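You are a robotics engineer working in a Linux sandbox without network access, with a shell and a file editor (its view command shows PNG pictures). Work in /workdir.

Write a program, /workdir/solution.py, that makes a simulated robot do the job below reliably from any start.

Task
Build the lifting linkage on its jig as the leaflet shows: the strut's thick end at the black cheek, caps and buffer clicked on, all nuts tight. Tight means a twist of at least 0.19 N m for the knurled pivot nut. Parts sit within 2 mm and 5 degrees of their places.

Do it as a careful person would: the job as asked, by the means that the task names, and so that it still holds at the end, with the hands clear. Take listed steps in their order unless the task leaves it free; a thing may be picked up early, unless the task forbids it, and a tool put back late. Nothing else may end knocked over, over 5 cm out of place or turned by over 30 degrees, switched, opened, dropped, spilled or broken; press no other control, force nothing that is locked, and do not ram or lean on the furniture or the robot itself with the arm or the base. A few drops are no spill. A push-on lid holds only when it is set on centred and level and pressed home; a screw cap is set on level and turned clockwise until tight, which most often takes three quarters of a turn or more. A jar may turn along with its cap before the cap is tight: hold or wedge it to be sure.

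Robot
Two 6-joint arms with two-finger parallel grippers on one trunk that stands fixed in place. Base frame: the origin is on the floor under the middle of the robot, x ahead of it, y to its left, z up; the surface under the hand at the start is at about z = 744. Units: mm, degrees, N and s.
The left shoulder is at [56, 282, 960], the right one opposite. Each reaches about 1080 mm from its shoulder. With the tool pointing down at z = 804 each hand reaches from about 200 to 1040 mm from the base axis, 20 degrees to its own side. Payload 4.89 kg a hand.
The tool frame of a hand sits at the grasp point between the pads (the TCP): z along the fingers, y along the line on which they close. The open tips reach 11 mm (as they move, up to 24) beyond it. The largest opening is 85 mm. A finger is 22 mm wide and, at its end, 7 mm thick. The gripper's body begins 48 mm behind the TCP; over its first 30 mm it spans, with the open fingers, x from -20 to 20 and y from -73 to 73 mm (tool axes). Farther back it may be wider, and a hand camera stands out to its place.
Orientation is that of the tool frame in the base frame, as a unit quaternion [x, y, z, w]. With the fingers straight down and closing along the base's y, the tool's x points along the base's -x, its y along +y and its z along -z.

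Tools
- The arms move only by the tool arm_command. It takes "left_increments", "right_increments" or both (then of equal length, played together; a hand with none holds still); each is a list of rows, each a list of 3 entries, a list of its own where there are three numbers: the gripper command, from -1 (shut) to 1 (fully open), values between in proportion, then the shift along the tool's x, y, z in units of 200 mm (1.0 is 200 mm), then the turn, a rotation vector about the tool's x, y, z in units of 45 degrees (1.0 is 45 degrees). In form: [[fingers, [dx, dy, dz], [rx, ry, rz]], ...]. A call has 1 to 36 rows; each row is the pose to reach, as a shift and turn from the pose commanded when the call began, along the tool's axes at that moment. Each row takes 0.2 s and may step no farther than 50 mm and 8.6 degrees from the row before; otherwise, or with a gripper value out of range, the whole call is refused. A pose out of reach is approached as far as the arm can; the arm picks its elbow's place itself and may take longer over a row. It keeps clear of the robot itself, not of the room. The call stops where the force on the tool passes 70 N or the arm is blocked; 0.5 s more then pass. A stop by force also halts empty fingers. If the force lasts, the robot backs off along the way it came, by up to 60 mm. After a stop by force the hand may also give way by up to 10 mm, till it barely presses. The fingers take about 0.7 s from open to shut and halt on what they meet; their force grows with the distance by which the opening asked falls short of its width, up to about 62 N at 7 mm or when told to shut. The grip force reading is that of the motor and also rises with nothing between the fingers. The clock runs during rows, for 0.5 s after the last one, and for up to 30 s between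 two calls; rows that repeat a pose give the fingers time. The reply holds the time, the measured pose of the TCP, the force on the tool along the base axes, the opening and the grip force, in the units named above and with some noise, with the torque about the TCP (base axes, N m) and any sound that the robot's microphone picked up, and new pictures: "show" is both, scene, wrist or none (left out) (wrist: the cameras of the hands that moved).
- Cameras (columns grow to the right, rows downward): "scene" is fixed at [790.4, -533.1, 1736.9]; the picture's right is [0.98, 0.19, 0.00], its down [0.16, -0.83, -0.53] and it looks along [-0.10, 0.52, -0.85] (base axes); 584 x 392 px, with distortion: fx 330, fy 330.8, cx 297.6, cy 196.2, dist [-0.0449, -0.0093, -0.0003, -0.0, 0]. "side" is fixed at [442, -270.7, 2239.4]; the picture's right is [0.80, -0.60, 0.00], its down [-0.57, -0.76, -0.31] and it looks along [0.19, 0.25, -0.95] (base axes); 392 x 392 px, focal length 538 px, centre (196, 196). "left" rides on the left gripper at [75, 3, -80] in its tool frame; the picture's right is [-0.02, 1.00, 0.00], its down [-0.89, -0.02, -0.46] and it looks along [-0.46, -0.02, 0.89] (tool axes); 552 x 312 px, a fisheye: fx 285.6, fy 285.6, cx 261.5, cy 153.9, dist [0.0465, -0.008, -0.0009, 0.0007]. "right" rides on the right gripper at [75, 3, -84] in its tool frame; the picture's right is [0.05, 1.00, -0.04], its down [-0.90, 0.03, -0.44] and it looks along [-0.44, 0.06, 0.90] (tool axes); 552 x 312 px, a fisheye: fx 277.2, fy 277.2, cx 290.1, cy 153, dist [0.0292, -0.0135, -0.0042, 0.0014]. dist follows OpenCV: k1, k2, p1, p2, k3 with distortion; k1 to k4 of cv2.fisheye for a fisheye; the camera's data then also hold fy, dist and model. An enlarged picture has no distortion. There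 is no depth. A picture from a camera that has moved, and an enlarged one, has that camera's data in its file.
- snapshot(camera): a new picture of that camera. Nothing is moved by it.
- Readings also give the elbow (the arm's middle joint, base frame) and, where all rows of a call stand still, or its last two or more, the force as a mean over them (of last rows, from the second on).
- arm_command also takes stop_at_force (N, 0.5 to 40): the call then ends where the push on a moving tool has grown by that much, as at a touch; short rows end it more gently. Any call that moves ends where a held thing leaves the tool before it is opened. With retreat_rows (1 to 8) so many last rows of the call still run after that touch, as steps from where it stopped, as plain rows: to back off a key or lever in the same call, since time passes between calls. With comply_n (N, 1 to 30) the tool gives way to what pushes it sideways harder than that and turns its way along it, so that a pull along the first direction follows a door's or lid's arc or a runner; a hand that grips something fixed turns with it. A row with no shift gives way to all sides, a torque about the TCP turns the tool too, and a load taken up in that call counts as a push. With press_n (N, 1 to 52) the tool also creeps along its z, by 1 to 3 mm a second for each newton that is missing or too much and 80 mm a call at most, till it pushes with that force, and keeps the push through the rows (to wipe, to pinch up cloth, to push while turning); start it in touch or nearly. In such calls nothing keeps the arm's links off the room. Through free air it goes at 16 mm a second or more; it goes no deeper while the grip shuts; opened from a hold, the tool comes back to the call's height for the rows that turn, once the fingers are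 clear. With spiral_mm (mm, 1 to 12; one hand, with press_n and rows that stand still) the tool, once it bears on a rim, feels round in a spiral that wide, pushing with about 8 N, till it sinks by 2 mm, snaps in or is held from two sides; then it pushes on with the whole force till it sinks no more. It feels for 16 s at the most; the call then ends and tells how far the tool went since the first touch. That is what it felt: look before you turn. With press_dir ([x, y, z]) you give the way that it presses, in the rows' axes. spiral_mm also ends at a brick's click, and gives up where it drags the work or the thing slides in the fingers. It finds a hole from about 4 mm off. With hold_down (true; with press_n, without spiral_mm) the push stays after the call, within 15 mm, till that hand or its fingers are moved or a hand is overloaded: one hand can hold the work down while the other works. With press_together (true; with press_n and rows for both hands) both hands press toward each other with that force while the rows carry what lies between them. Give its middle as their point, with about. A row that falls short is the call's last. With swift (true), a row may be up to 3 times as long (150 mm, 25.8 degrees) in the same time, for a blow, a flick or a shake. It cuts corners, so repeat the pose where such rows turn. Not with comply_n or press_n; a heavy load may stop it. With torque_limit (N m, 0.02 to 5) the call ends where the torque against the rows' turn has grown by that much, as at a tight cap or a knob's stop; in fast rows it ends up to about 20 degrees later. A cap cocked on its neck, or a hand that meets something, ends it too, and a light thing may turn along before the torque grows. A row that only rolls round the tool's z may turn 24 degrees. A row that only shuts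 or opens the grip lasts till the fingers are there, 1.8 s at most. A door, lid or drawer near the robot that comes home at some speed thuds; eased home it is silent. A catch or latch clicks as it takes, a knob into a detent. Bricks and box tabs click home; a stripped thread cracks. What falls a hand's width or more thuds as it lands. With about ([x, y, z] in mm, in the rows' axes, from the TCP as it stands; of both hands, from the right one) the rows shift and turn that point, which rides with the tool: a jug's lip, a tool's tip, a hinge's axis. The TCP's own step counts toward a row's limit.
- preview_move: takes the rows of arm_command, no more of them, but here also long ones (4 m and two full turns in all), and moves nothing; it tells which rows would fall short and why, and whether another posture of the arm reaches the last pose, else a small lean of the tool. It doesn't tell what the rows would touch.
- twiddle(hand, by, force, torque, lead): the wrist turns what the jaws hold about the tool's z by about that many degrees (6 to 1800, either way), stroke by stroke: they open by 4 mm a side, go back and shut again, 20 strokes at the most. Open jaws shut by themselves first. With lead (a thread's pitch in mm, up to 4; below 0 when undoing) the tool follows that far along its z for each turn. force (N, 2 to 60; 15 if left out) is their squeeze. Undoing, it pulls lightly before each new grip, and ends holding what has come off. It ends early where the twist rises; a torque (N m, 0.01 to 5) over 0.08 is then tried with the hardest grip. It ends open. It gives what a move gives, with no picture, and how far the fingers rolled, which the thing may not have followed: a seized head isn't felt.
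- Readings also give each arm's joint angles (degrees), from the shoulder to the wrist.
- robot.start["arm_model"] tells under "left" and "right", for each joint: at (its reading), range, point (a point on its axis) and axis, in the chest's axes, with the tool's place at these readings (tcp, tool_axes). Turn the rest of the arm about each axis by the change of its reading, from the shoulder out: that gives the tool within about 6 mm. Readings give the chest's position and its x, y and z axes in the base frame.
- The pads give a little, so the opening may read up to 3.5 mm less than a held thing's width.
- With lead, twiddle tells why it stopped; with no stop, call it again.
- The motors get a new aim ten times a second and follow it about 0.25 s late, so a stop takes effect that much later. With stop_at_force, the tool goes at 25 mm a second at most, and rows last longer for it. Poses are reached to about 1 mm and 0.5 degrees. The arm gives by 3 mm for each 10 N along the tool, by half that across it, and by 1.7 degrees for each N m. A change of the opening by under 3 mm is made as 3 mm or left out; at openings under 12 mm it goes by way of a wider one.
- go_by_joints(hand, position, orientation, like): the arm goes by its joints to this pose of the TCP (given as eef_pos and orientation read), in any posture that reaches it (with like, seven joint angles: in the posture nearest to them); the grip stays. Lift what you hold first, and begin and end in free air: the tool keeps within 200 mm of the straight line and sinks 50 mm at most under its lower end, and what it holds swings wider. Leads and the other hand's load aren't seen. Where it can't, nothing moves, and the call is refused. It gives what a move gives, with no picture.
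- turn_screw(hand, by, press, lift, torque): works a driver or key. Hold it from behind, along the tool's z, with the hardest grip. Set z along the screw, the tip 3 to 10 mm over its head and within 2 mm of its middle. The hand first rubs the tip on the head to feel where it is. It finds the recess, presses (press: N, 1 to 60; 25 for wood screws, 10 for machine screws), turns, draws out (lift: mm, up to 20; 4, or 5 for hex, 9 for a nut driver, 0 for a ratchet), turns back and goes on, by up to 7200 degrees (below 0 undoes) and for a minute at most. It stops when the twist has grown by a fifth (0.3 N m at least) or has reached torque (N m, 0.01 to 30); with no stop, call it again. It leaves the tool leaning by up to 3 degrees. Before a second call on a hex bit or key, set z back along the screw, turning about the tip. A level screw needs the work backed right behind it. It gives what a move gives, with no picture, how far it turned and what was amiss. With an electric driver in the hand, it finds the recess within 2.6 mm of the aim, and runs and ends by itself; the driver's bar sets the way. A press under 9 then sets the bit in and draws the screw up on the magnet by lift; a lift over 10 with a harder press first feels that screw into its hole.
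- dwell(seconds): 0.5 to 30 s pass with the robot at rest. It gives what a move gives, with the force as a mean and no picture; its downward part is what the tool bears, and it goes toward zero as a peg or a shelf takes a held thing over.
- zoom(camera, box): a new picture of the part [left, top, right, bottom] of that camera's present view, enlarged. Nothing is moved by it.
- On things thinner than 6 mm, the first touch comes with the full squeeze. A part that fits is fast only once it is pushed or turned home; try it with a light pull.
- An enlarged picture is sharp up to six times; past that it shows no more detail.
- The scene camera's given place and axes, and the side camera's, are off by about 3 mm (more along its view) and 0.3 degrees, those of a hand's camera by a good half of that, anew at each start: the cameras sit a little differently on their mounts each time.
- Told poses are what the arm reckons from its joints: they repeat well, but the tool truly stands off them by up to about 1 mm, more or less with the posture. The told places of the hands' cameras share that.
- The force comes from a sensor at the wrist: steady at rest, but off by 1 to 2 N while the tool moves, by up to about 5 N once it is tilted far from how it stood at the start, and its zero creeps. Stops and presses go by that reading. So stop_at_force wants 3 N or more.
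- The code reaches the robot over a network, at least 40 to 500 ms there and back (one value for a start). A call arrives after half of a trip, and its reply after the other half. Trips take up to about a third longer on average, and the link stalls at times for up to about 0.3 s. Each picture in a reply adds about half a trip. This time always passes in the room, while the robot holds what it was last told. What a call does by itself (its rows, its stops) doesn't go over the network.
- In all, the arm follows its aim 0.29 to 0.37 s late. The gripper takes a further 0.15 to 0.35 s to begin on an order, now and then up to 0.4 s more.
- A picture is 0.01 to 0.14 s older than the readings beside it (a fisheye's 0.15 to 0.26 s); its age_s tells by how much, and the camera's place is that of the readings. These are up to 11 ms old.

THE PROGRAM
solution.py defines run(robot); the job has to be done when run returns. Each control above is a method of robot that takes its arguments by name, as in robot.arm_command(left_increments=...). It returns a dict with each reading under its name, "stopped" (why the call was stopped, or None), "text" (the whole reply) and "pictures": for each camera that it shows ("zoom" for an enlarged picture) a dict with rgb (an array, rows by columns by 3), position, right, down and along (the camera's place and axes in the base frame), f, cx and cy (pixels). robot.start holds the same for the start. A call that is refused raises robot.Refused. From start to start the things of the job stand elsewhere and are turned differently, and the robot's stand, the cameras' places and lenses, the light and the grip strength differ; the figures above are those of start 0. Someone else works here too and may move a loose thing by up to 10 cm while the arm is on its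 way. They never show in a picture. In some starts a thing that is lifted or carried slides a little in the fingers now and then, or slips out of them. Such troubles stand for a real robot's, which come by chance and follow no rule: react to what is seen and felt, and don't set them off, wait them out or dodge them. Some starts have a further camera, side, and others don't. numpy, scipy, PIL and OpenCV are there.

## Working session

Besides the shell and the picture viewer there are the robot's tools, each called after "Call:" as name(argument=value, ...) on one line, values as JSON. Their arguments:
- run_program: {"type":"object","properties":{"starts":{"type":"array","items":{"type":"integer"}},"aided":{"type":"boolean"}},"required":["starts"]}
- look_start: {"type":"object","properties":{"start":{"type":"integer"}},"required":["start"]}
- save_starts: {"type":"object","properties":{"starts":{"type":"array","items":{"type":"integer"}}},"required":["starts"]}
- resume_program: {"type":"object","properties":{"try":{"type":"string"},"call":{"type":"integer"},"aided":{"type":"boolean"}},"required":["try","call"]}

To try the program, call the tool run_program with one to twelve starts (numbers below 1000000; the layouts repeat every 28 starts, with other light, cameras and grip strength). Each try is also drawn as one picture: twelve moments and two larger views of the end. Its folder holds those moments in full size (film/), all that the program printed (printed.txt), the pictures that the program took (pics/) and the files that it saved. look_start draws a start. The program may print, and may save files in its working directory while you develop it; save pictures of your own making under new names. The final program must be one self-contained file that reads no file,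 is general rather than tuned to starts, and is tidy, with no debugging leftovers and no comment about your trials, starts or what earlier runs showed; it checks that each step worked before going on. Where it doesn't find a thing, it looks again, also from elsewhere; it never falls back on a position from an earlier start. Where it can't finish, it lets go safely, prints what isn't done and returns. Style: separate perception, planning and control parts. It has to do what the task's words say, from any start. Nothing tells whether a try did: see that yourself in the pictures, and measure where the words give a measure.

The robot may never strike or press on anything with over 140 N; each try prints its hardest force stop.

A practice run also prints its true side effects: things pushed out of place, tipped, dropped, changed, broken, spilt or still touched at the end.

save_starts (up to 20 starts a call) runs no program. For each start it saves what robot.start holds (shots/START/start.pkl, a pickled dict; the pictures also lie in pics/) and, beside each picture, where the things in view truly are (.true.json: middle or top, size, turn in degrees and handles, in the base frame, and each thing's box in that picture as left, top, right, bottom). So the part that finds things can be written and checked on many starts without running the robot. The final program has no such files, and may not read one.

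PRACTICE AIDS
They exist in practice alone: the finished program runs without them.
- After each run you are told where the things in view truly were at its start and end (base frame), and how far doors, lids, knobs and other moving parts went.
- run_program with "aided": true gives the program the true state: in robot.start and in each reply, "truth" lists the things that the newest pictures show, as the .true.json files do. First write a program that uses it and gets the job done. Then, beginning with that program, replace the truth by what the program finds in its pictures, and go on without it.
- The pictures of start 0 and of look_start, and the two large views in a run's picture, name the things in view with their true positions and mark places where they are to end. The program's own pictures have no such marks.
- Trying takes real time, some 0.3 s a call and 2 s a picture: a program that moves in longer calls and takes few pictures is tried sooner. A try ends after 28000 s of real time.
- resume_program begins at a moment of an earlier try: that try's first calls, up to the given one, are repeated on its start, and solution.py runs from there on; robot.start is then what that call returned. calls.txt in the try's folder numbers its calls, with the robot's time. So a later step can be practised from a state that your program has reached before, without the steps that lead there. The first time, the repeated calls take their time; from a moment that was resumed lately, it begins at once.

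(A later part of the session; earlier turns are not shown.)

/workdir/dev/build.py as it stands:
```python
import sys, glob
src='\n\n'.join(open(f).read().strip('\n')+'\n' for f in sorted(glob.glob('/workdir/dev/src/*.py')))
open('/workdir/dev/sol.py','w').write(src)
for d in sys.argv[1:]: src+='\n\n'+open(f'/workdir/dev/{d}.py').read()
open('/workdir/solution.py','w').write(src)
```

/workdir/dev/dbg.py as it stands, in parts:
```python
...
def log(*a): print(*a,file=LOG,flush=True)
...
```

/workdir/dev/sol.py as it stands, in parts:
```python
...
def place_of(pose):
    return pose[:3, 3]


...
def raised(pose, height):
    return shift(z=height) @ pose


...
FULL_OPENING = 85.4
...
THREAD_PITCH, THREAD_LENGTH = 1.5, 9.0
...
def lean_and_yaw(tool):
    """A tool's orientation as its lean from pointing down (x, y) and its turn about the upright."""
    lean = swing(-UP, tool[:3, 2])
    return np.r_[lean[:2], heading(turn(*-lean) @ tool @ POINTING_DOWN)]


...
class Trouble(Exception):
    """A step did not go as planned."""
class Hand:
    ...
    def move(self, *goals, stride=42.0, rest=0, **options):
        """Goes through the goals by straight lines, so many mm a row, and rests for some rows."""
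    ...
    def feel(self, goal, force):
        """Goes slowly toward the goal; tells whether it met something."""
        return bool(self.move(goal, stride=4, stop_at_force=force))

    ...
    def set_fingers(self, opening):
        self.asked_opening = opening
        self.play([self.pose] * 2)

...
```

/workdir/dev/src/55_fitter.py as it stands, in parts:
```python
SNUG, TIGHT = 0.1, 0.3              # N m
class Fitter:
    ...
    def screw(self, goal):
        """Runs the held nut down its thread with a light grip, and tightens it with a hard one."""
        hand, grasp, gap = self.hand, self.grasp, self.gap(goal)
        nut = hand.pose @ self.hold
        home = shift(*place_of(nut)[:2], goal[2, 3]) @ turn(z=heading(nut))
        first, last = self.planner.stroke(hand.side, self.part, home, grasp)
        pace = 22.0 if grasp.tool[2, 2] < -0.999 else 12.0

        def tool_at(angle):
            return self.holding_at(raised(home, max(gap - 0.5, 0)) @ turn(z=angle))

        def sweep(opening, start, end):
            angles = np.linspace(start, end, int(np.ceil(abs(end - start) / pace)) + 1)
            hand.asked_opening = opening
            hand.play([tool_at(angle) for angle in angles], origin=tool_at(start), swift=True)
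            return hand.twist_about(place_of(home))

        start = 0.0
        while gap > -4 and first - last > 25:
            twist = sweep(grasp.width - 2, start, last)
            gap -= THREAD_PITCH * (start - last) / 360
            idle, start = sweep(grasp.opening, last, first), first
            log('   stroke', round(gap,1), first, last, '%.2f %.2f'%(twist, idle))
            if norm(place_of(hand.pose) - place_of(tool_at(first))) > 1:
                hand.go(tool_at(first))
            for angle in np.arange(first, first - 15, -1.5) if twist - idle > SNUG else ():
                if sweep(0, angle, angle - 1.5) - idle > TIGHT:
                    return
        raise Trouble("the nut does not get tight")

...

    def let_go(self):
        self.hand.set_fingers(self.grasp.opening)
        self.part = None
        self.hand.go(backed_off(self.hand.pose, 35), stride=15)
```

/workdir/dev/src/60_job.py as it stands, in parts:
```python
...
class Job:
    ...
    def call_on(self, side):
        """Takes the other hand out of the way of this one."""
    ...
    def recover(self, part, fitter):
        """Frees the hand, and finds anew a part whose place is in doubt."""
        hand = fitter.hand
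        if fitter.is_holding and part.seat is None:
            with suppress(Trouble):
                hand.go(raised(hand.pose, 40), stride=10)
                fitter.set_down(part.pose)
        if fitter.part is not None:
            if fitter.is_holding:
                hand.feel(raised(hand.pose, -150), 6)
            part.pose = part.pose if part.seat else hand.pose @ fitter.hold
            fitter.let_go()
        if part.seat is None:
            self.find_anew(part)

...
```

```bash
cd /workdir && for d in runs/021_start{2,8,10,12,19} runs/018_start{0,3,7,9,14,15,16}; do echo -n "$d: "; awk '/^SEAT 14/{f=1} f' $d/log.txt | grep -E "^SEAT|stroke" | awk '/^SEAT/{printf " | "; next} $2<0.6{printf "%s:%s ",$2,$5-$6}'; echo; done; awk '/^SEAT 14/{f=1} /^SEAT 15/{f=0} f' runs/021_start2/log.txt | cut -c1-200 | sed 's/{.swift.: 1.0}//' | tail -n 32; cat dev/drv.py; grep -n "stopped" runs/021_start10/log.txt | grep -v "as was asked" | cut -c1-400
```

```text
runs/021_start2:  | 0.4:0.03 -0.3:0.28  | -0.2:0.29  | 0.2:0.02 -0.5:0.3  | 0.4:0.01 -0.3:0.23 
runs/021_start8:  | -0.1:0.02 -0.8:0.33  | 0.3:0.02 -0.4:0.24  | 0.4:-0.01 -0.3:0.04 -1.0:0.16  | 0.3:0.35 
runs/021_start10:  | 0.3:0.01 -0.4:0.02 -1.2:0.11  | 0.2:0.03 -0.5:0.03 -1.3:0.3  | -0.1:0 -0.8:0.18  | 0.4:0.02 -0.4:0.09 -1.1:0.29 
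runs/021_start12:  | -0.1:-0.02 -0.9:0.14  | 0.2:-0.02 -0.6:-0.02 -1.3:0.16  | -0.1:-0.03 -0.8:0.09 -1.6:0.1 -2.3:0.1 -3.0:0.09 -3.8:0.09 -4.5:0.12  | -0.0:0 -0.7:0.2 
runs/021_start19:  | 0.2:0.02 -0.5:0.01 -1.3:0.02 -2.0:0.17  | 0.3:0.02 -0.4:0.12  | 0.1:0.01 -0.6:0.01 -1.4:0.24  | -0.1:0.22 
runs/018_start0:  | 0.1:0.02 -0.6:0.34  | -0.1:0.38  | 0.2:0.04 -0.4:0.3  | 0.0:0.42 
runs/018_start3:  | 0.0:0.28  | 0.3:0.02 -0.4:0.01 -1.1:0.22  | 0.3:0.18  | 
runs/018_start7:  | 0.4:0.02 -0.1:0.02 -0.5:0.02 -0.9:0.02 -1.3:0.03 -1.7:0.22  | 0.5:0 -0.2:0.32  | 0.3:0.02 -0.4:0.3  | 0.2:0.03 -0.5:0.27 
runs/018_start9:  | -0.1:0.02 -0.8:0.41  | 0.2:-0.01 -0.6:0.27  | 0.2:0.03 -0.5:0.02 -1.3:0.17  | 0.1:0.02 -0.6:-0.04 -1.3:0.34 
runs/018_start14:  | 0.3:-0.04 -0.4:0.11  | 0.2:0.03 -0.5:0 -1.3:0.08 -2.0:0.12  | 0.3:-0.01 -0.4:-0.04 -1.2:0.22  | -0.1:0.04 -0.8:0.21 
runs/018_start15:  | 0.2:0 -0.5:0.04 -1.2:0.36  | -0.1:0.01 -0.9:0.34  | 0.5:0.02 -0.2:0.3  | 0.2:0 -0.5:0.36 
runs/018_start16:  | -0.0:0 -0.8:0.15  | 0.4:0.04 -0.3:0.23  | 0.3:-0.02 -0.4:0.06 -1.1:0.12  | 0.4:-0.01 -0.4:0.06 -1.1:0.15 
  #452 arm l rows 3  t 928.1 r1 p [767.8, 154.7, 825.6] F [0.9, -0.1, -0.3] M [0.0, 0.13, 0.0] o 34.3 0.1 
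  #453 arm l rows 9  t 931.4 r27 p [769.3, 156.1, 824.1] F [1.9, 2.7, 0.5] M [0.0, -0.02, 0.02] o 28.1 16.8 
  #454 arm l rows 9  t 934.7 r11 p [767.9, 154.7, 825.6] F [0.4, -0.8, 0.2] M [0.09, 0.05, 0.0] o 35.1 0.0 
   stroke 3.4 90.5 -85.5 0.02 0.00
  #455 arm l rows 3  t 936.4 r1 p [768.0, 154.8, 823.4] F [0.3, -0.4, -0.4] M [0.04, 0.03, 0.0] o 35.1 0.0 
  #456 arm l rows 9  t 940.0 r25 p [769.6, 156.1, 822.6] F [1.4, -0.5, 0.3] M [0.03, 0.07, 0.02] o 27.7 16.1 
  #457 arm l rows 9  t 943.0 r9 p [768.0, 154.9, 823.9] F [0.2, 0.5, 0.1] M [-0.08, 0.03, -0.01] o 35.1 0.1 
   stroke 2.6 90.5 -85.5 0.02 -0.01
  #458 arm l rows 9  t 946.4 r27 p [769.5, 156.2, 823.5] F [1.0, 0.4, -0.3] M [-0.04, 0.05, 0.02] o 27.7 16.3 
  #459 arm l rows 9  t 949.7 r9 p [768.5, 155.2, 823.5] F [0.1, -0.2, 0.0] M [0.01, -0.01, 0.01] o 34.7 0.1 
   stroke 1.9 90.5 -85.5 0.02 0.01
  #460 arm l rows 9  t 953.1 r26 p [769.2, 155.9, 822.8] F [0.5, 0.5, -0.3] M [-0.07, 0.0, 0.02] o 27.7 16.3 
  #461 arm l rows 9  t 956.3 r10 p [768.3, 154.7, 823.8] F [0.4, 0.4, -0.5] M [-0.07, 0.05, 0.0] o 34.7 0.2 
   stroke 1.2 90.5 -85.5 0.02 -0.00
  #462 arm l rows 3  t 957.9 r1 p [768.3, 156.0, 821.6] F [0.8, -0.1, 0.1] M [0.0, 0.1, 0.0] o 34.7 0.1 
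  #463 arm l rows 9  t 961.5 r25 p [769.2, 155.7, 821.1] F [2.5, -3.3, 0.2] M [0.02, 0.03, 0.03] o 28.1 15.9 
  #464 arm l rows 9  t 964.7 r9 p [768.3, 155.6, 822.1] F [0.4, 0.7, 0.1] M [-0.12, 0.05, 0.0] o 34.7 0.0 
   stroke 0.4 90.5 -85.5 0.03 -0.00
  #465 arm l rows 9  t 968.1 r24 p [769.5, 156.9, 821.8] F [1.1, 0.9, -0.2] M [0.01, 0.02, 0.27] o 28.1 17.9 
  #466 arm l rows 9  t 971.3 r9 p [768.5, 155.5, 821.6] F [-0.1, 0.3, 0.3] M [-0.07, -0.03, -0.01] o 35.1 0.0 
   stroke -0.3 90.5 -85.5 0.27 -0.01
  #467 arm l rows 2  t 973.1 r9 p [769.1, 155.4, 821.9] F [3.8, -0.8, -0.4] M [-0.06, 0.03, 0.59] o 27.7 54.7 
  #468 arm l rows 2  t 975.4 r13 p [769.2, 155.4, 821.9] F [-0.3, 0.5, -0.4] M [-0.09, -0.05, 0.0] o 34.3 0.0 
  #469 arm l rows 5  t 977.5 r2 p [768.1, 155.7, 857.0] F [0.8, 0.1, -0.5] M [-0.04, 0.1, -0.02] o 34.3 0.1 
   F191 locate_jig sup 0.56 n 255 [-0.13 -0.27 -0.  ] [-0.    0.   -0.19]
   F192 looks_seated sup 0.45 n 69 [-0.08  0.01 -0.45] [-0.03 -0.13  0.  ]
  #472 arm l rows 15  t 983.2 r3 p [769.7, 154.4, 858.0] F [0.4, 0.2, -0.1] M [-0.05, 0.05, -0.01] o 15.6 0.1 
  #473 arm l rows 7 {'stop_at_force': 6.0} t 985.6 r4 p [769.8, 154.5, 831.5] F [0.4, 0.0, 1.6] M [0.0, 0.09, 0.02] o 15.2 0.1 
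  #474 arm l rows 6 {'press_n': 15.0, 'press_dir': [-0.0, -0.01, 1.0]} t 987.8 r18 p [770.2, 154.3, 831.3] F [-2.7, 1.0, 14.2] M [-0.03, 0.17, 0.02] o 15.6 1.2 
  #475 arm l rows 4 {'press_n': 2.0, 'press_dir': [0.0, -0.0, 1.0]} t 989.6 r15 p [770.2, 154.4, 831.5] F [1.0, -0.2, 0.7] M [0.02, 0.11, 0.02] o 15.2 0.0 
  #476 arm l rows 5  t 991.6 r6 p [770.0, 154.8, 876.4] F [0.5, -0.3, -0.5] M [0.02, 0.06, -0.02] o 15.6 0.0 
   pushed [0.01]
def go(robot):
    job=restore(robot,'/workdir/runs/014_start2/state14.pkl',390)
    job.todo=leaflet()[14:]
    def stop(*a): raise RuntimeError
    Job.recover=stop
    scr=Fitter.screw
    def screw(s,goal):
        scr(s,goal)
        h=s.hand; log('probe')
        c=place_of(h.pose@s.hold)
        for k in range(7):
            h.play([shift(*c)@turn(z=-1.5)@shift(*-c)@h.pose]*2); log('   yaw %.2f'%heading(h.pose@s.hold))
            if h.twist>0.42: break
    Fitter.screw=screw
    allg=list(NUT.grasps)
    while job.todo:
        NUT.grasps[:]=allg
        if len(job.todo)==3: NUT.grasps[:]=[g for g in allg if g.tool[2,2]>-0.98]
        if len(job.todo)==2: NUT.grasps[:]=[g for g in allg if g.tool[2,2]>-0.93]
        job.build(job.todo[0]); job.todo.pop(0)
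    job.call_on(None)
238:  #196 arm l rows 9 {'press_n': 52.0, 'press_dir': [0.01, 0.01, 1.0]} t 393.6 r2 p [768.9, 358.3, 792.7] F [-1.5, 1.2, 4.4] M [-0.07, -0.02, 0.01] o 18.9 79.4 heard: snap | stops so far: 1, the hardest at 85 N | stopped in row 2 (left hand): the force on the tool passed its limit at 85 N (the readings are from after the stop); the commanded pose is now the measured one
```

```bash
cd /workdir && sed -n '430,436p' runs/021_start13/calls.txt | cut -c1-150; cat > dev/drv.py <<'EOF'
def go(robot):
    w=27.8
    def cmd(opening, angs, **o):
        g=float(np.clip(2*opening/FULL_OPENING-1,-1,1))
        r=robot.arm_command(right_increments=[[g,[0,0,0],[0,0,a/45]] for a in angs],**o)
        p=np.eye(4); p[:3,:3]=Rotation.from_quat(r['right_orientation']).as_matrix()
        log('      yaw %.2f'%lean_and_yaw(p)[2]); return r['right_wrist_torque'][2]
    # light grip, short strokes
    cmd(w-2,[0,0])
    for k in range(4): cmd(w-2,[3])
    cmd(w-2,[0]*5)
    cmd(w-2,[20])
    log('medium')
    cmd(w+7,[0,0]); cmd(w-3.5,[0,0])
    for k in range(3): cmd(w-3.5,[3])
    cmd(w-3.5,[20])
    cmd(w-3.5,[0]*5)
    log('hard')
    cmd(w+7,[0,0]); cmd(0,[0,0])
    for k in range(10):
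        if cmd(0,[1.5])>0.5: break
    cmd(0,[0]*5)
    cmd(w+7,[0,0])
EOF
python3 dev/build.py dbg drv
```

```text
430 706.5 s arm_command
431 710.2 s arm_command
432 711.5 s arm_command
433 714.4 s arm_command
434 717.1 s arm_command
435 720.0 s arm_command
436 722.8 s arm_command
```

Call:
resume_program(try="021_start13", call=436)

```text
start 13: the program ran to its end; ended at 748 s after 21 calls; force stops 0; side effects: the hand isn't clear of lk column top; picture: runs/022_start13/film.png
truly, at the start (base frame, mm): pinned column cheek middle [830.0, 66.0, 766.0], turned 57.0 degrees; outer column cheek middle [888.0, 184.0, 754.0], turned 70.0 degrees; flanged bush middle [635.0, -202.0, 750.0], turned 83.0 degrees; flanged bush middle [638.0, -155.0, 750.0], turned 6.0 degrees; pinned head cheek middle [681.0, -486.0, 766.0], turned 83.0 degrees; outer head cheek middle [712.0, -600.0, 754.0], turned -139.0 degrees; flanged bush middle [557.0, -226.0, 750.0], turned -11.0 degrees; flanged bush middle [561.0, -535.0, 750.0], turned 38.0 degrees; gas strut middle [473.0, -251.0, 747.0], turned 75.0 degrees; linkage bar middle [592.0, 40.0, 749.0], turned -91.0 degrees; linkage bar middle [661.0, 31.0, 749.0], turned -96.0 degrees; eye cap middle [652.0, -664.0, 742.0], turned 126.0 degrees; knurled pivot nut middle [651.0, 270.0, 744.0], turned 171.0 degrees; knurled pivot nut middle [779.0, 259.0, 744.0], turned -111.0 degrees; eye cap middle [501.0, -483.0, 742.0], turned 29.0 degrees; knurled pivot nut middle [457.0, -616.0, 744.0], turned -111.0 degrees
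truly, at the end (base frame, mm): pinned column cheek middle [779.0, -69.0, 776.0], turned -103.0 degrees; outer column cheek middle [779.0, -69.0, 785.0], turned 77.0 degrees; flanged bush middle [738.0, -60.0, 768.0], turned 72.0 degrees; flanged bush middle [819.0, -78.0, 768.0], turned -51.0 degrees; pinned head cheek middle [718.0, -342.0, 776.0], turned -102.0 degrees; outer head cheek middle [718.0, -342.0, 785.0], turned -103.0 degrees; flanged bush middle [759.0, -351.0, 768.0], turned -39.0 degrees; flanged bush middle [677.0, -333.0, 768.0], turned 41.0 degrees; gas strut middle [749.0, -205.0, 767.0], turned -98.0 degrees; linkage bar middle [708.0, -196.0, 770.0], turned -102.0 degrees; linkage bar middle [790.0, -214.0, 770.0], turned -103.0 degrees; knurled pivot nut middle [651.0, 270.0, 744.0], turned 171.0 degrees; knurled pivot nut middle [779.0, 259.0, 744.0], turned -111.0 degrees; eye cap middle [765.0, -84.0, 776.0], turned -88.0 degrees; knurled pivot nut middle [457.0, -616.0, 744.0], turned -111.0 degrees; knurled pivot nut middle [820.0, -78.0, 795.0], turned -171.0 degrees
```

```bash
cd /workdir; cut -c1-160 runs/022_start13/log.txt
```

```text
  #1 arm r rows 2  t 724.5 r7 p [819.7, -78.0, 815.6] F [0.4, -0.1, 0.2] M [0.02, 0.06, -0.02] o 27.7 21.1 
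      yaw 87.89
  #2 arm r rows 1  t 725.4 r7 p [819.7, -77.9, 815.6] F [-0.1, -0.4, 0.2] M [0.07, -0.04, 0.22] o 27.7 21.1 
      yaw 85.06
  #3 arm r rows 1  t 726.3 r6 p [819.8, -77.8, 815.6] F [0.1, -0.5, 0.3] M [0.08, -0.01, 0.17] o 28.1 22.1 
      yaw 82.46
  #4 arm r rows 1  t 727.2 r7 p [819.8, -77.8, 815.6] F [-0.3, -0.3, -0.1] M [0.03, -0.06, 0.14] o 28.1 22.7 
      yaw 79.13
  #5 arm r rows 1  t 728.0 r7 p [819.8, -77.8, 815.6] F [0.0, -0.1, 0.0] M [0.01, -0.02, 0.14] o 28.1 21.6 
      yaw 76.35
  #6 arm r rows 5  t 729.7 r12 p [819.8, -77.8, 815.6] F [0.5, -0.2, 0.0] M [0.05, 0.05, 0.1] o 28.1 22.2 
      yaw 76.19
  #7 arm r rows 1  t 731.3 r12 p [820.1, -77.9, 815.6] F [0.0, -0.5, -0.2] M [0.04, -0.02, -0.01] o 28.1 18.5 
      yaw 55.95
medium
  #8 arm r rows 2  t 732.6 r5 p [820.1, -77.9, 815.6] F [-0.3, -0.5, -0.4] M [0.05, -0.05, 0.0] o 34.3 0.1 
      yaw 55.95
  #9 arm r rows 2  t 734.1 r6 p [820.1, -77.9, 815.6] F [-0.6, -0.4, -0.4] M [0.02, -0.16, -0.02] o 28.1 24.1 
      yaw 55.95
  #10 arm r rows 1  t 735.0 r7 p [820.2, -77.8, 815.6] F [-0.3, -0.7, -0.1] M [0.07, -0.09, 0.13] o 28.1 24.0 
      yaw 52.87
  #11 arm r rows 1  t 735.9 r6 p [820.2, -77.8, 815.6] F [0.0, -0.6, 0.1] M [0.06, -0.06, 0.09] o 27.7 23.4 
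      yaw 50.05
  #12 arm r rows 1  t 736.8 r6 p [820.2, -77.8, 815.6] F [-0.2, -0.3, -0.2] M [0.03, -0.08, 0.09] o 27.7 22.4 
      yaw 47.13
  #13 arm r rows 1  t 737.6 r6 p [820.3, -78.2, 815.6] F [2.4, -0.9, -0.5] M [0.11, -0.1, 0.06] o 27.7 21.0 
      yaw 26.82
  #14 arm r rows 5  t 739.3 r12 p [820.3, -78.2, 815.6] F [2.2, -1.2, -0.2] M [0.07, -0.06, 0.04] o 27.7 21.5 
      yaw 26.71
hard
  #15 arm r rows 2  t 740.8 r5 p [820.2, -78.1, 815.6] F [-0.4, -0.5, -0.1] M [0.06, -0.05, 0.01] o 34.6 0.0 
      yaw 26.71
  #16 arm r rows 2  t 742.5 r8 p [820.3, -78.2, 815.7] F [0.7, 0.1, -0.2] M [0.21, -0.04, 0.02] o 27.7 85.9 
      yaw 26.93
  #17 arm r rows 1  t 743.4 r6 p [820.3, -78.2, 815.7] F [-0.4, -1.0, 2.6] M [0.04, -0.05, 0.43] o 27.7 85.5 
      yaw 26.24
  #18 arm r rows 1  t 744.2 r7 p [820.4, -78.1, 815.7] F [0.0, -0.8, 2.6] M [0.04, -0.03, 0.48] o 27.7 85.5 
      yaw 24.82
  #19 arm r rows 1  t 745.1 r6 p [820.4, -78.1, 815.7] F [-0.3, -1.2, 2.7] M [0.08, -0.05, 0.53] o 27.7 85.6 
      yaw 23.32
  #20 arm r rows 5  t 746.9 r13 p [820.4, -78.2, 815.7] F [-0.1, -0.6, 2.6] M [-0.1, -0.04, 0.33] o 27.7 85.6 
      yaw 22.96
  #21 arm r rows 2  t 748.2 r4 p [820.1, -78.2, 815.1] F [-0.3, -0.4, 0.3] M [0.06, -0.06, -0.01] o 35.3 0.0 
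      yaw 22.26
END real 156 cpu 1 mem 97
```

```bash
cd /workdir && grep -l "passed its limit" runs/*/log.txt; grep -h -B5 -A4 "passed its limit" runs/0{18,19,20,21}_*/log.txt | cut -c1-250; echo; for d in runs/021_start{2,8,12,13,18,19}; do echo $d; awk '/^SEAT 4/{f=1} /^SEAT 6/{f=0} f' $d/log.txt | grep -E "press_n|stop_at_force.: 8" | sed -E "s/, 'press_dir[^}]*//; s/ M \[[^]]*\]//" | cut -c1-140; done
```

```text
runs/021_start10/log.txt
  #193 arm l rows 3  t 388.0 r1 p [768.8, 357.9, 805.9] F [0.4, 0.3, 0.3] M [-0.03, 0.07, 0.0] o 18.9 79.8 
   gap 11.47
  #194 arm l rows 4 {'stop_at_force': 8.0} t 389.7 r2 p [769.0, 358.2, 802.3] F [-0.8, 0.6, 1.6] M [-0.05, -0.02, 0.01] o 18.9 79.5 stopped in row 4 (left hand): the force on the tool changed by as much as was asked; the commanded pose now lies on th
   gap 7.87
  #195 arm l rows 9 {'press_n': 52.0, 'press_dir': [0.0, 0.01, 1.0]} t 392.5 r4 p [769.2, 358.2, 801.8] F [-11.5, 0.2, 51.0] M [0.04, 0.44, 0.01] o 18.9 79.8 
  #196 arm l rows 9 {'press_n': 52.0, 'press_dir': [0.01, 0.01, 1.0]} t 393.6 r2 p [768.9, 358.3, 792.7] F [-1.5, 1.2, 4.4] M [-0.07, -0.02, 0.01] o 18.9 79.4 heard: snap | stops so far: 1, the hardest at 85 N | stopped in row 2 (left hand): the forc
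  #197 arm l rows 4 {'press_n': 2.0, 'press_dir': [0.01, 0.0, 1.0]} t 395.4 r2 p [769.0, 358.3, 792.7] F [-3.3, 1.7, 1.7] M [-0.06, -0.05, 0.01] o 18.9 79.7 stops so far: 1, the hardest at 85 N
   gap -1.73
  #198 arm l rows 2  t 397.1 r2 p [770.0, 358.3, 792.6] F [0.3, 0.7, 0.9] M [-0.1, 0.04, 0.0] o 25.1 0.0 stops so far: 1, the hardest at 85 N
  #199 arm l rows 5  t 399.1 r1 p [769.1, 358.4, 827.0] F [0.2, 0.6, -0.1] M [-0.08, 0.04, -0.02] o 25.1 0.0 stops so far: 1, the hardest at 85 N

runs/021_start2
  #171 arm r rows 3 {'stop_at_force': 8.0} t 357.4 r2 p [726.2, -104.9, 801.8] F [-1.2, -0.9, 2.4] o 15.2 55.1 heard: snap
  #172 arm r rows 6 {'press_n': 52.0} t 359.7 r3 p [726.1, -104.6, 801.5] F [-14.6, -6.1, 52.4] o 15.2 54.6 
  #173 arm r rows 4 {'press_n': 2.0} t 361.6 r2 p [726.2, -104.7, 801.7] F [-0.5, -0.7, 3.2] o 15.2 54.5 
  #194 arm l rows 4 {'stop_at_force': 8.0} t 401.4 r2 p [728.1, 171.7, 792.0] F [0.0, 0.4, 6.3] o 18.7 55.2 
  #195 arm l rows 6 {'press_n': 52.0} t 403.6 r3 p [728.3, 171.6, 791.1] F [-13.0, 2.2, 51.2] o 18.7 55.0 heard: snap
  #196 arm l rows 4 {'press_n': 2.0} t 405.5 r2 p [728.3, 171.6, 791.2] F [0.1, 0.4, 2.9] o 18.7 54.6 
runs/021_start8
  #187 arm r rows 3 {'stop_at_force': 8.0} t 339.1 r2 p [763.0, -271.8, 792.1] F [-0.1, -1.6, -3.9] o 15.7 45.5 heard: snap | stopped in row
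  #188 arm r rows 7 {'press_n': 52.0} t 341.3 r3 p [763.2, -271.8, 789.7] F [-19.9, -4.7, 52.0] o 15.7 45.9 
  #189 arm r rows 4 {'press_n': 2.0} t 342.8 r2 p [763.2, -271.8, 789.8] F [-5.2, -2.7, 3.3] o 15.7 45.6 
  #209 arm r rows 4 {'stop_at_force': 8.0} t 371.6 r2 p [814.3, -0.4, 779.4] F [-0.1, -0.8, 4.4] o 18.7 45.7 
  #210 arm r rows 6 {'press_n': 52.0} t 373.6 r3 p [814.8, -0.3, 778.3] F [-13.5, -9.2, 50.1] o 18.7 46.0 heard: snap
  #211 arm r rows 4 {'press_n': 2.0} t 375.3 r3 p [814.9, -0.4, 778.4] F [-0.5, -1.0, 2.9] o 18.7 46.2 
runs/021_start12
  #182 arm r rows 3 {'stop_at_force': 8.0} t 319.8 r2 p [708.3, -210.8, 798.1] F [0.0, -0.3, 1.3] o 15.7 58.2 stopped in row 3 (right hand):
  #183 arm r rows 6 {'press_n': 52.0} t 321.7 r3 p [708.3, -211.0, 795.5] F [-13.3, -3.6, 50.3] o 15.7 57.6 heard: snap
  #184 arm r rows 4 {'press_n': 2.0} t 323.2 r3 p [708.3, -211.0, 795.7] F [0.0, -0.1, 3.0] o 15.7 57.4 
  #205 arm r rows 4 {'stop_at_force': 8.0} t 353.9 r2 p [744.5, 64.7, 793.1] F [-0.4, -0.4, 1.8] o 18.9 57.7 stopped in row 4 (right hand): 
  #206 arm r rows 9 {'press_n': 52.0} t 356.4 r4 p [745.6, 64.7, 780.8] F [-10.9, -8.2, 51.4] o 18.2 58.2 
  #207 arm r rows 4 {'press_n': 2.0} t 357.9 r3 p [745.2, 64.5, 781.1] F [0.9, -0.4, 4.0] o 18.2 57.5 
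  #213 arm l rows 6 {'press_n': 52.0} t 375.6 r3 p [744.6, 64.0, 800.3] F [-13.0, 5.8, 49.8] o 0.0 47.9 heard: snap
  #214 arm l rows 4 {'press_n': 2.0} t 377.1 r2 p [744.6, 64.0, 800.7] F [-0.9, 0.5, 3.4] o 0.0 47.8 
runs/021_start13
  #175 arm r rows 3 {'stop_at_force': 8.0} t 301.7 r2 p [732.4, -327.0, 797.6] F [0.2, -0.2, 0.7] o 15.5 85.6 stopped in row 3 (right hand):
  #176 arm r rows 6 {'press_n': 52.0} t 303.5 r3 p [732.6, -327.1, 796.1] F [-14.7, -1.4, 52.0] o 15.5 86.0 heard: snap
  #177 arm r rows 4 {'press_n': 2.0} t 305.0 r2 p [732.6, -327.3, 796.2] F [-0.2, -0.2, 3.0] o 15.5 85.0 
  #197 arm r rows 4 {'stop_at_force': 8.0} t 333.4 r2 p [783.0, -54.7, 791.6] F [-0.9, -0.4, -0.2] o 18.8 85.2 stopped in row 4 (right hand)
  #198 arm r rows 9 {'press_n': 52.0} t 335.9 r4 p [782.7, -54.7, 784.7] F [-18.8, -9.0, 51.4] o 18.8 85.9 heard: snap
  #199 arm r rows 4 {'press_n': 2.0} t 337.4 r2 p [782.7, -54.7, 784.7] F [-1.8, -2.8, 2.6] o 18.8 85.8 
runs/021_start18
  #158 arm r rows 3 {'stop_at_force': 8.0} t 323.3 r2 p [839.2, -348.2, 803.0] F [-0.1, -0.1, 0.6] o 15.7 72.5 stopped in row 3 (right hand)
  #159 arm r rows 6 {'press_n': 52.0} t 325.6 r3 p [839.8, -348.2, 801.2] F [-11.4, -0.8, 48.0] o 15.7 72.4 heard: snap
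  #160 arm r rows 4 {'press_n': 2.0} t 327.3 r3 p [840.0, -348.3, 801.2] F [1.5, -0.6, 2.6] o 15.7 72.6 
  #179 arm r rows 4 {'stop_at_force': 8.0} t 362.7 r2 p [876.7, -75.2, 798.2] F [-1.0, -0.2, 0.4] o 18.9 72.3 stopped in row 4 (right hand):
  #180 arm r rows 10 {'press_n': 52.0} t 365.7 r4 p [877.6, -75.0, 785.8] F [-12.9, -3.0, 48.5] o 18.9 72.8 heard: snap
  #181 arm r rows 4 {'press_n': 2.0} t 367.5 r3 p [877.6, -75.0, 785.9] F [-0.9, 1.3, 3.4] o 18.9 73.0 
runs/021_start19
  #162 arm r rows 3 {'stop_at_force': 8.0} t 310.5 r2 p [736.5, -199.3, 800.0] F [0.9, 0.6, 1.3] o 15.5 95.4 stopped in row 3 (right hand): 
  #163 arm r rows 6 {'press_n': 52.0} t 312.5 r3 p [737.4, -199.1, 798.7] F [-11.4, -2.4, 50.1] o 15.5 95.5 heard: snap
  #164 arm r rows 4 {'press_n': 2.0} t 314.1 r2 p [737.5, -199.2, 799.0] F [0.5, 0.2, 3.2] o 15.5 95.9 
  #184 arm l rows 4 {'stop_at_force': 8.0} t 346.2 r2 p [743.2, 77.2, 789.4] F [0.4, 0.2, 1.6] o 18.3 95.6 stopped in row 4 (left hand): the
  #185 arm l rows 6 {'press_n': 52.0} t 348.3 r3 p [743.4, 76.9, 788.7] F [-15.0, 6.4, 52.6] o 18.9 95.6 
  #186 arm l rows 6 {'press_n': 52.0} t 350.3 r3 p [743.4, 76.8, 788.7] F [-14.4, 6.1, 50.7] o 18.9 95.4 
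  #187 arm l rows 4 {'press_n': 2.0} t 351.9 r2 p [743.5, 76.8, 789.2] F [-0.3, 0.2, 3.0] o 18.3 95.7 
  #192 arm l rows 6 {'press_n': 52.0} t 362.6 r3 p [743.1, 77.1, 802.8] F [-14.1, 6.2, 50.7] o 0.0 85.7 heard: snap
  #193 arm l rows 4 {'press_n': 2.0} t 364.3 r3 p [743.1, 77.1, 803.3] F [-1.0, 0.6, 2.8] o 0.0 85.4 
```

```bash
cd /workdir/dev && cat ed.py && python3 - <<'EOF'
import re
p='src/55_fitter.py'; s=open(p).read()
a=s.index("        start = 0.0\n        while gap > -4"); b=s.index('        raise Trouble("the nut does not get tight")')
s=s[:a]+'''        angle = 0.0
        while gap > -5 and first - last > 25:
            sweep(grasp.width - 2, angle, last)
            gap -= THREAD_PITCH * (angle - last) / 360
            idle, angle = sweep(grasp.opening, last, first), first
            log('   stroke', round(gap,1), first, last, '%.2f'%idle)
            if norm(place_of(hand.pose) - place_of(tool_at(first))) > 1:
                hand.go(tool_at(first))
            while gap < 0 and angle > first - 15:
                twist, angle = sweep(0, angle, angle - 1.5) - idle, angle - 1.5
                log('   probe %.2f'%twist)
                if twist > TIGHT:
                    return
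                if twist < SNUG:
                    break
'''+s[b:]
open(p,'w').write(s)
p='src/60_job.py'; s=open(p).read()
s=s.replace('''            if fitter.part is not None:
                fitter.hand.feel(raised(fitter.hand.pose, -150), 6)
                fitter.hand.set_fingers(fitter.grasp.opening)
                fitter.hand.move(raised(fitter.hand.pose, 70), stride=15)
        self.call_on(None)
''','''            if fitter.part is not None:
                with suppress(Trouble):
                    fitter.give_up()
        with suppress(Trouble):
            self.call_on(None)
''')
s=s.replace('''        if fitter.part is not None:
            if fitter.is_holding:
                hand.feel(raised(hand.pose, -150), 6)
            part.pose = part.pose if part.seat else hand.pose @ fitter.hold
            fitter.let_go()
''','''        if fitter.part is not None:
            fitter.give_up()
''')
open(p,'w').write(s)
p='src/55_fitter.py'; s=open(p).read()
s=s.replace('''    def let_go(self):
''','''    def give_up(self):
        """Lowers what is still held on to whatever lies below, and lets go of it."""
        hand, part = self.hand, self.part
        if self.is_holding:
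            hand.feel(raised(hand.pose, -150), 6)
        if part.seat is None:
            part.pose = hand.pose @ self.hold
        self.let_go()

    def let_go(self):
''')
open(p,'w').write(s)
EOF
cd /workdir; grep -h -c spiral_mm runs/0{18,19,20,21}_*/log.txt | paste -sd' '
for d in runs/021_start{2,8,10,12,19} runs/018_start{0,3,7,9,14,15,16}; do echo -n "$d: "; awk '/^SEAT 14/{f=1} f' $d/log.txt | grep -E "^SEAT|rows 2 \{'swift" | sed -E 's/^SEAT.*/|/; s/.*M \[[^,]*, [^,]*, ([-0-9.]+)\] o [0-9.]+ ([0-9.]+).*/\1/' | paste -sd' '; done
```

```text
def sub(p,a,b,n=1):
    p='/workdir/dev/src/'+p; s=open(p).read(); assert a in s,(p,a); open(p,'w').write(s.replace(a,b) if n==0 else s.replace(a,b,n))
def between(p,a,b,new):
    p='/workdir/dev/src/'+p; s=open(p).read(); i=s.index(a); j=s.index(b,i) if b else len(s); open(p,'w').write(s[:i]+new+s[j:])
0 0 0 0 0 0 0 0 0 0 0 0 0 0 0 0 0 0 0 0 1 0 0 0 0 0 0 0 0 0 0 0
runs/021_start2: | 0.59 | 0.5 | 0.57 | 0.56
runs/021_start8: | 0.55 | 0.51 | 0.55 | -0.01 -0.02 -0.02 -0.03 -0.02 0.01 -0.02 -0.03 -0.03 -0.02 0.34
runs/021_start10: | 0.12 0.14 0.16 0.19 0.25 0.27 0.33 | 0.47 | 0.38 | 0.44
runs/021_start12: | 0.32 | 0.36 | 0.22 0.26 0.27 0.33 | 0.29 0.38
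runs/021_start19: | 0.66 | 0.15 0.18 0.22 0.28 0.35 | 0.47 | 0.56
runs/018_start0: | 0.61 | 0.67 | 0.58 | 0.61
runs/018_start3: | 0.39 | 0.43 | 0.33 | 0.42
runs/018_start7: | 0.48 | 0.62 | 0.65 | 0.56
runs/018_start9: | 0.57 | 0.58 | 0.62 | 0.46
runs/018_start14: | 0.4 | 0.37 | 0.43 | 0.37
runs/018_start15: | 0.53 | 0.61 | 0.67 | 0.56
runs/018_start16: | 0.35 | 0.4 | 0.46 | 0.46
```

```bash
cd /workdir && awk '/^SEAT 17/{f=1} f' runs/021_start8/log.txt | cut -c1-150 | sed 's/{.swift.: 1.0}//' | grep -v "^   F" | sed -n '8,34p;58,72p'; python3 dev/build.py dbg
```

```text
  #612 arm l rows 2  t 1138.4 r1 p [802.6, 357.5, 760.2] F [-0.2, -0.3, -0.1] M [0.05, -0.02, 0.0] o 27.5 45.5 
  #614 arm l rows 5  t 1140.4 r2 p [802.8, 357.5, 785.0] F [-0.9, 0.3, -1.3] M [-0.03, -0.17, -0.07] o 27.5 45.8 
  #616 arm l rows 19  t 1145.2 r5 p [688.2, 18.4, 792.2] F [-0.5, 0.8, -0.2] M [-0.11, -0.05, -0.06] o 27.5 45.6 
  #617 arm l rows 18  t 1149.6 r5 p [703.1, -275.0, 838.7] F [-1.2, 0.6, -0.6] M [-0.09, -0.18, -0.02] o 27.5 45.9 
  #620 arm l rows 3  t 1151.4 r1 p [704.7, -275.2, 829.8] F [-0.4, 0.8, 0.2] M [-0.11, -0.05, -0.04] o 27.5 45.7 
  #621 arm l rows 3  t 1152.7 r1 p [704.7, -275.3, 829.6] F [-0.4, 0.9, -0.2] M [-0.13, -0.06, -0.04] o 27.5 46.3 
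  #622 arm l rows 3  t 1154.1 r1 p [704.2, -274.7, 829.2] F [-0.5, 0.5, -0.1] M [-0.07, -0.07, -0.03] o 27.5 45.8 
   gap 17.70
  #623 arm l rows 3 {'stop_at_force': 8.0} t 1155.4 r5 p [703.9, -274.8, 820.8] F [-1.1, -0.3, 3.6] M [-0.05, -0.01, -0.02] o 27.5 45.8 
   gap 9.30
   gap 9.30
   gap 9.30
   gap 9.30
  #624 arm l rows 6  t 1157.4 r14 p [707.2, -273.5, 820.4] F [-1.5, -0.1, 4.3] M [0.02, -0.16, 0.04] o 27.5 18.0 
  #625 arm l rows 10  t 1161.2 r11 p [702.3, -276.9, 819.1] F [-0.8, -0.3, -0.5] M [0.05, -0.14, -0.03] o 34.7 0.0 
   stroke 9.1 45.0 -55.0 0.05 -0.03
  #626 arm l rows 10  t 1164.3 r20 p [707.6, -273.0, 818.8] F [1.4, 1.0, 0.3] M [-0.04, -0.17, 0.03] o 28.1 17.7 
  #627 arm l rows 10  t 1167.5 r7 p [702.7, -276.3, 818.8] F [0.0, -0.1, -0.6] M [0.02, -0.03, -0.04] o 34.7 0.0 
   stroke 8.7 45.0 -55.0 0.03 -0.04
  #628 arm l rows 3  t 1168.9 r1 p [703.2, -277.2, 819.9] F [0.0, -0.4, -0.2] M [0.05, -0.02, -0.03] o 34.7 0.0 
  #629 arm l rows 10  t 1172.2 r22 p [707.3, -273.9, 819.5] F [1.9, 1.3, -0.3] M [-0.12, -0.21, 0.06] o 27.5 16.9 
  #630 arm l rows 10  t 1175.4 r6 p [702.7, -277.2, 819.5] F [-0.4, 0.2, -0.6] M [-0.02, -0.08, -0.04] o 34.7 0.1 
   stroke 8.2 45.0 -55.0 0.06 -0.04
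  #631 arm l rows 10  t 1178.6 r23 p [707.6, -273.7, 819.2] F [0.8, 2.1, 0.0] M [-0.04, -0.26, 0.06] o 28.1 16.8 
  #632 arm l rows 10  t 1181.8 r7 p [702.5, -276.9, 819.0] F [-0.3, -0.1, -0.7] M [0.01, -0.08, -0.04] o 34.4 0.0 
   stroke 7.8 45.0 -55.0 0.06 -0.04
  #633 arm l rows 10  t 1185.1 r22 p [707.6, -273.3, 819.3] F [-0.4, 3.8, -0.2] M [-0.01, -0.14, 0.04] o 27.5 16.7 
  #651 arm l rows 2  t 1229.1 r7 p [702.5, -277.0, 815.9] F [0.5, -5.3, -0.2] M [0.04, -0.12, -0.03] o 28.1 45.9 
  #652 arm l rows 2  t 1230.2 r7 p [702.5, -276.9, 815.9] F [-0.5, -4.3, 0.6] M [0.0, -0.1, -0.02] o 28.1 45.8 
  #653 arm l rows 2  t 1231.4 r7 p [702.3, -276.6, 816.1] F [0.8, -6.2, 0.6] M [0.16, -0.11, 0.01] o 28.1 45.8 
  #654 arm l rows 2  t 1232.5 r7 p [702.3, -276.6, 816.1] F [-0.2, -4.1, 0.1] M [-0.1, -0.14, -0.02] o 28.1 45.4 
  #655 arm l rows 2  t 1233.7 r7 p [702.3, -276.4, 816.1] F [-0.3, -4.7, 0.0] M [0.03, -0.07, -0.03] o 28.1 46.2 
  #656 arm l rows 2  t 1234.8 r7 p [702.4, -276.4, 816.1] F [-0.9, -4.1, -0.3] M [-0.15, -0.14, -0.03] o 28.1 46.4 
  #657 arm l rows 2  t 1236.0 r7 p [702.4, -276.2, 816.1] F [-0.1, -5.6, -0.2] M [0.02, -0.1, -0.02] o 28.1 46.1 
  #658 arm l rows 10  t 1239.4 r22 p [708.1, -273.2, 815.5] F [8.0, -5.2, -0.2] M [-0.11, -0.09, 0.08] o 28.1 17.6 
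  #659 arm l rows 10  t 1243.0 r9 p [702.7, -275.6, 816.3] F [0.2, 0.3, 0.1] M [-0.04, 0.02, -0.06] o 34.7 0.1 
   stroke 4.9 45.0 -55.0 0.04 -0.06
  #660 arm l rows 5  t 1244.8 r1 p [702.5, -277.0, 816.1] F [0.2, -0.5, -0.3] M [0.06, 0.0, -0.03] o 34.7 0.1 
  #661 arm l rows 10  t 1248.0 r18 p [707.1, -273.3, 815.8] F [0.1, 2.8, -0.4] M [-0.11, -0.17, 0.05] o 27.5 16.7 
  #662 arm l rows 10  t 1251.1 r6 p [702.4, -277.0, 815.3] F [0.1, -0.4, -0.5] M [0.06, -0.01, -0.04] o 35.3 0.1 
   stroke 4.5 45.0 -55.0 0.05 -0.04
  #663 arm l rows 10  t 1254.5 r19 p [707.2, -273.1, 815.0] F [1.3, 2.0, -0.4] M [-0.07, -0.13, 0.04] o 27.5 17.6 
```

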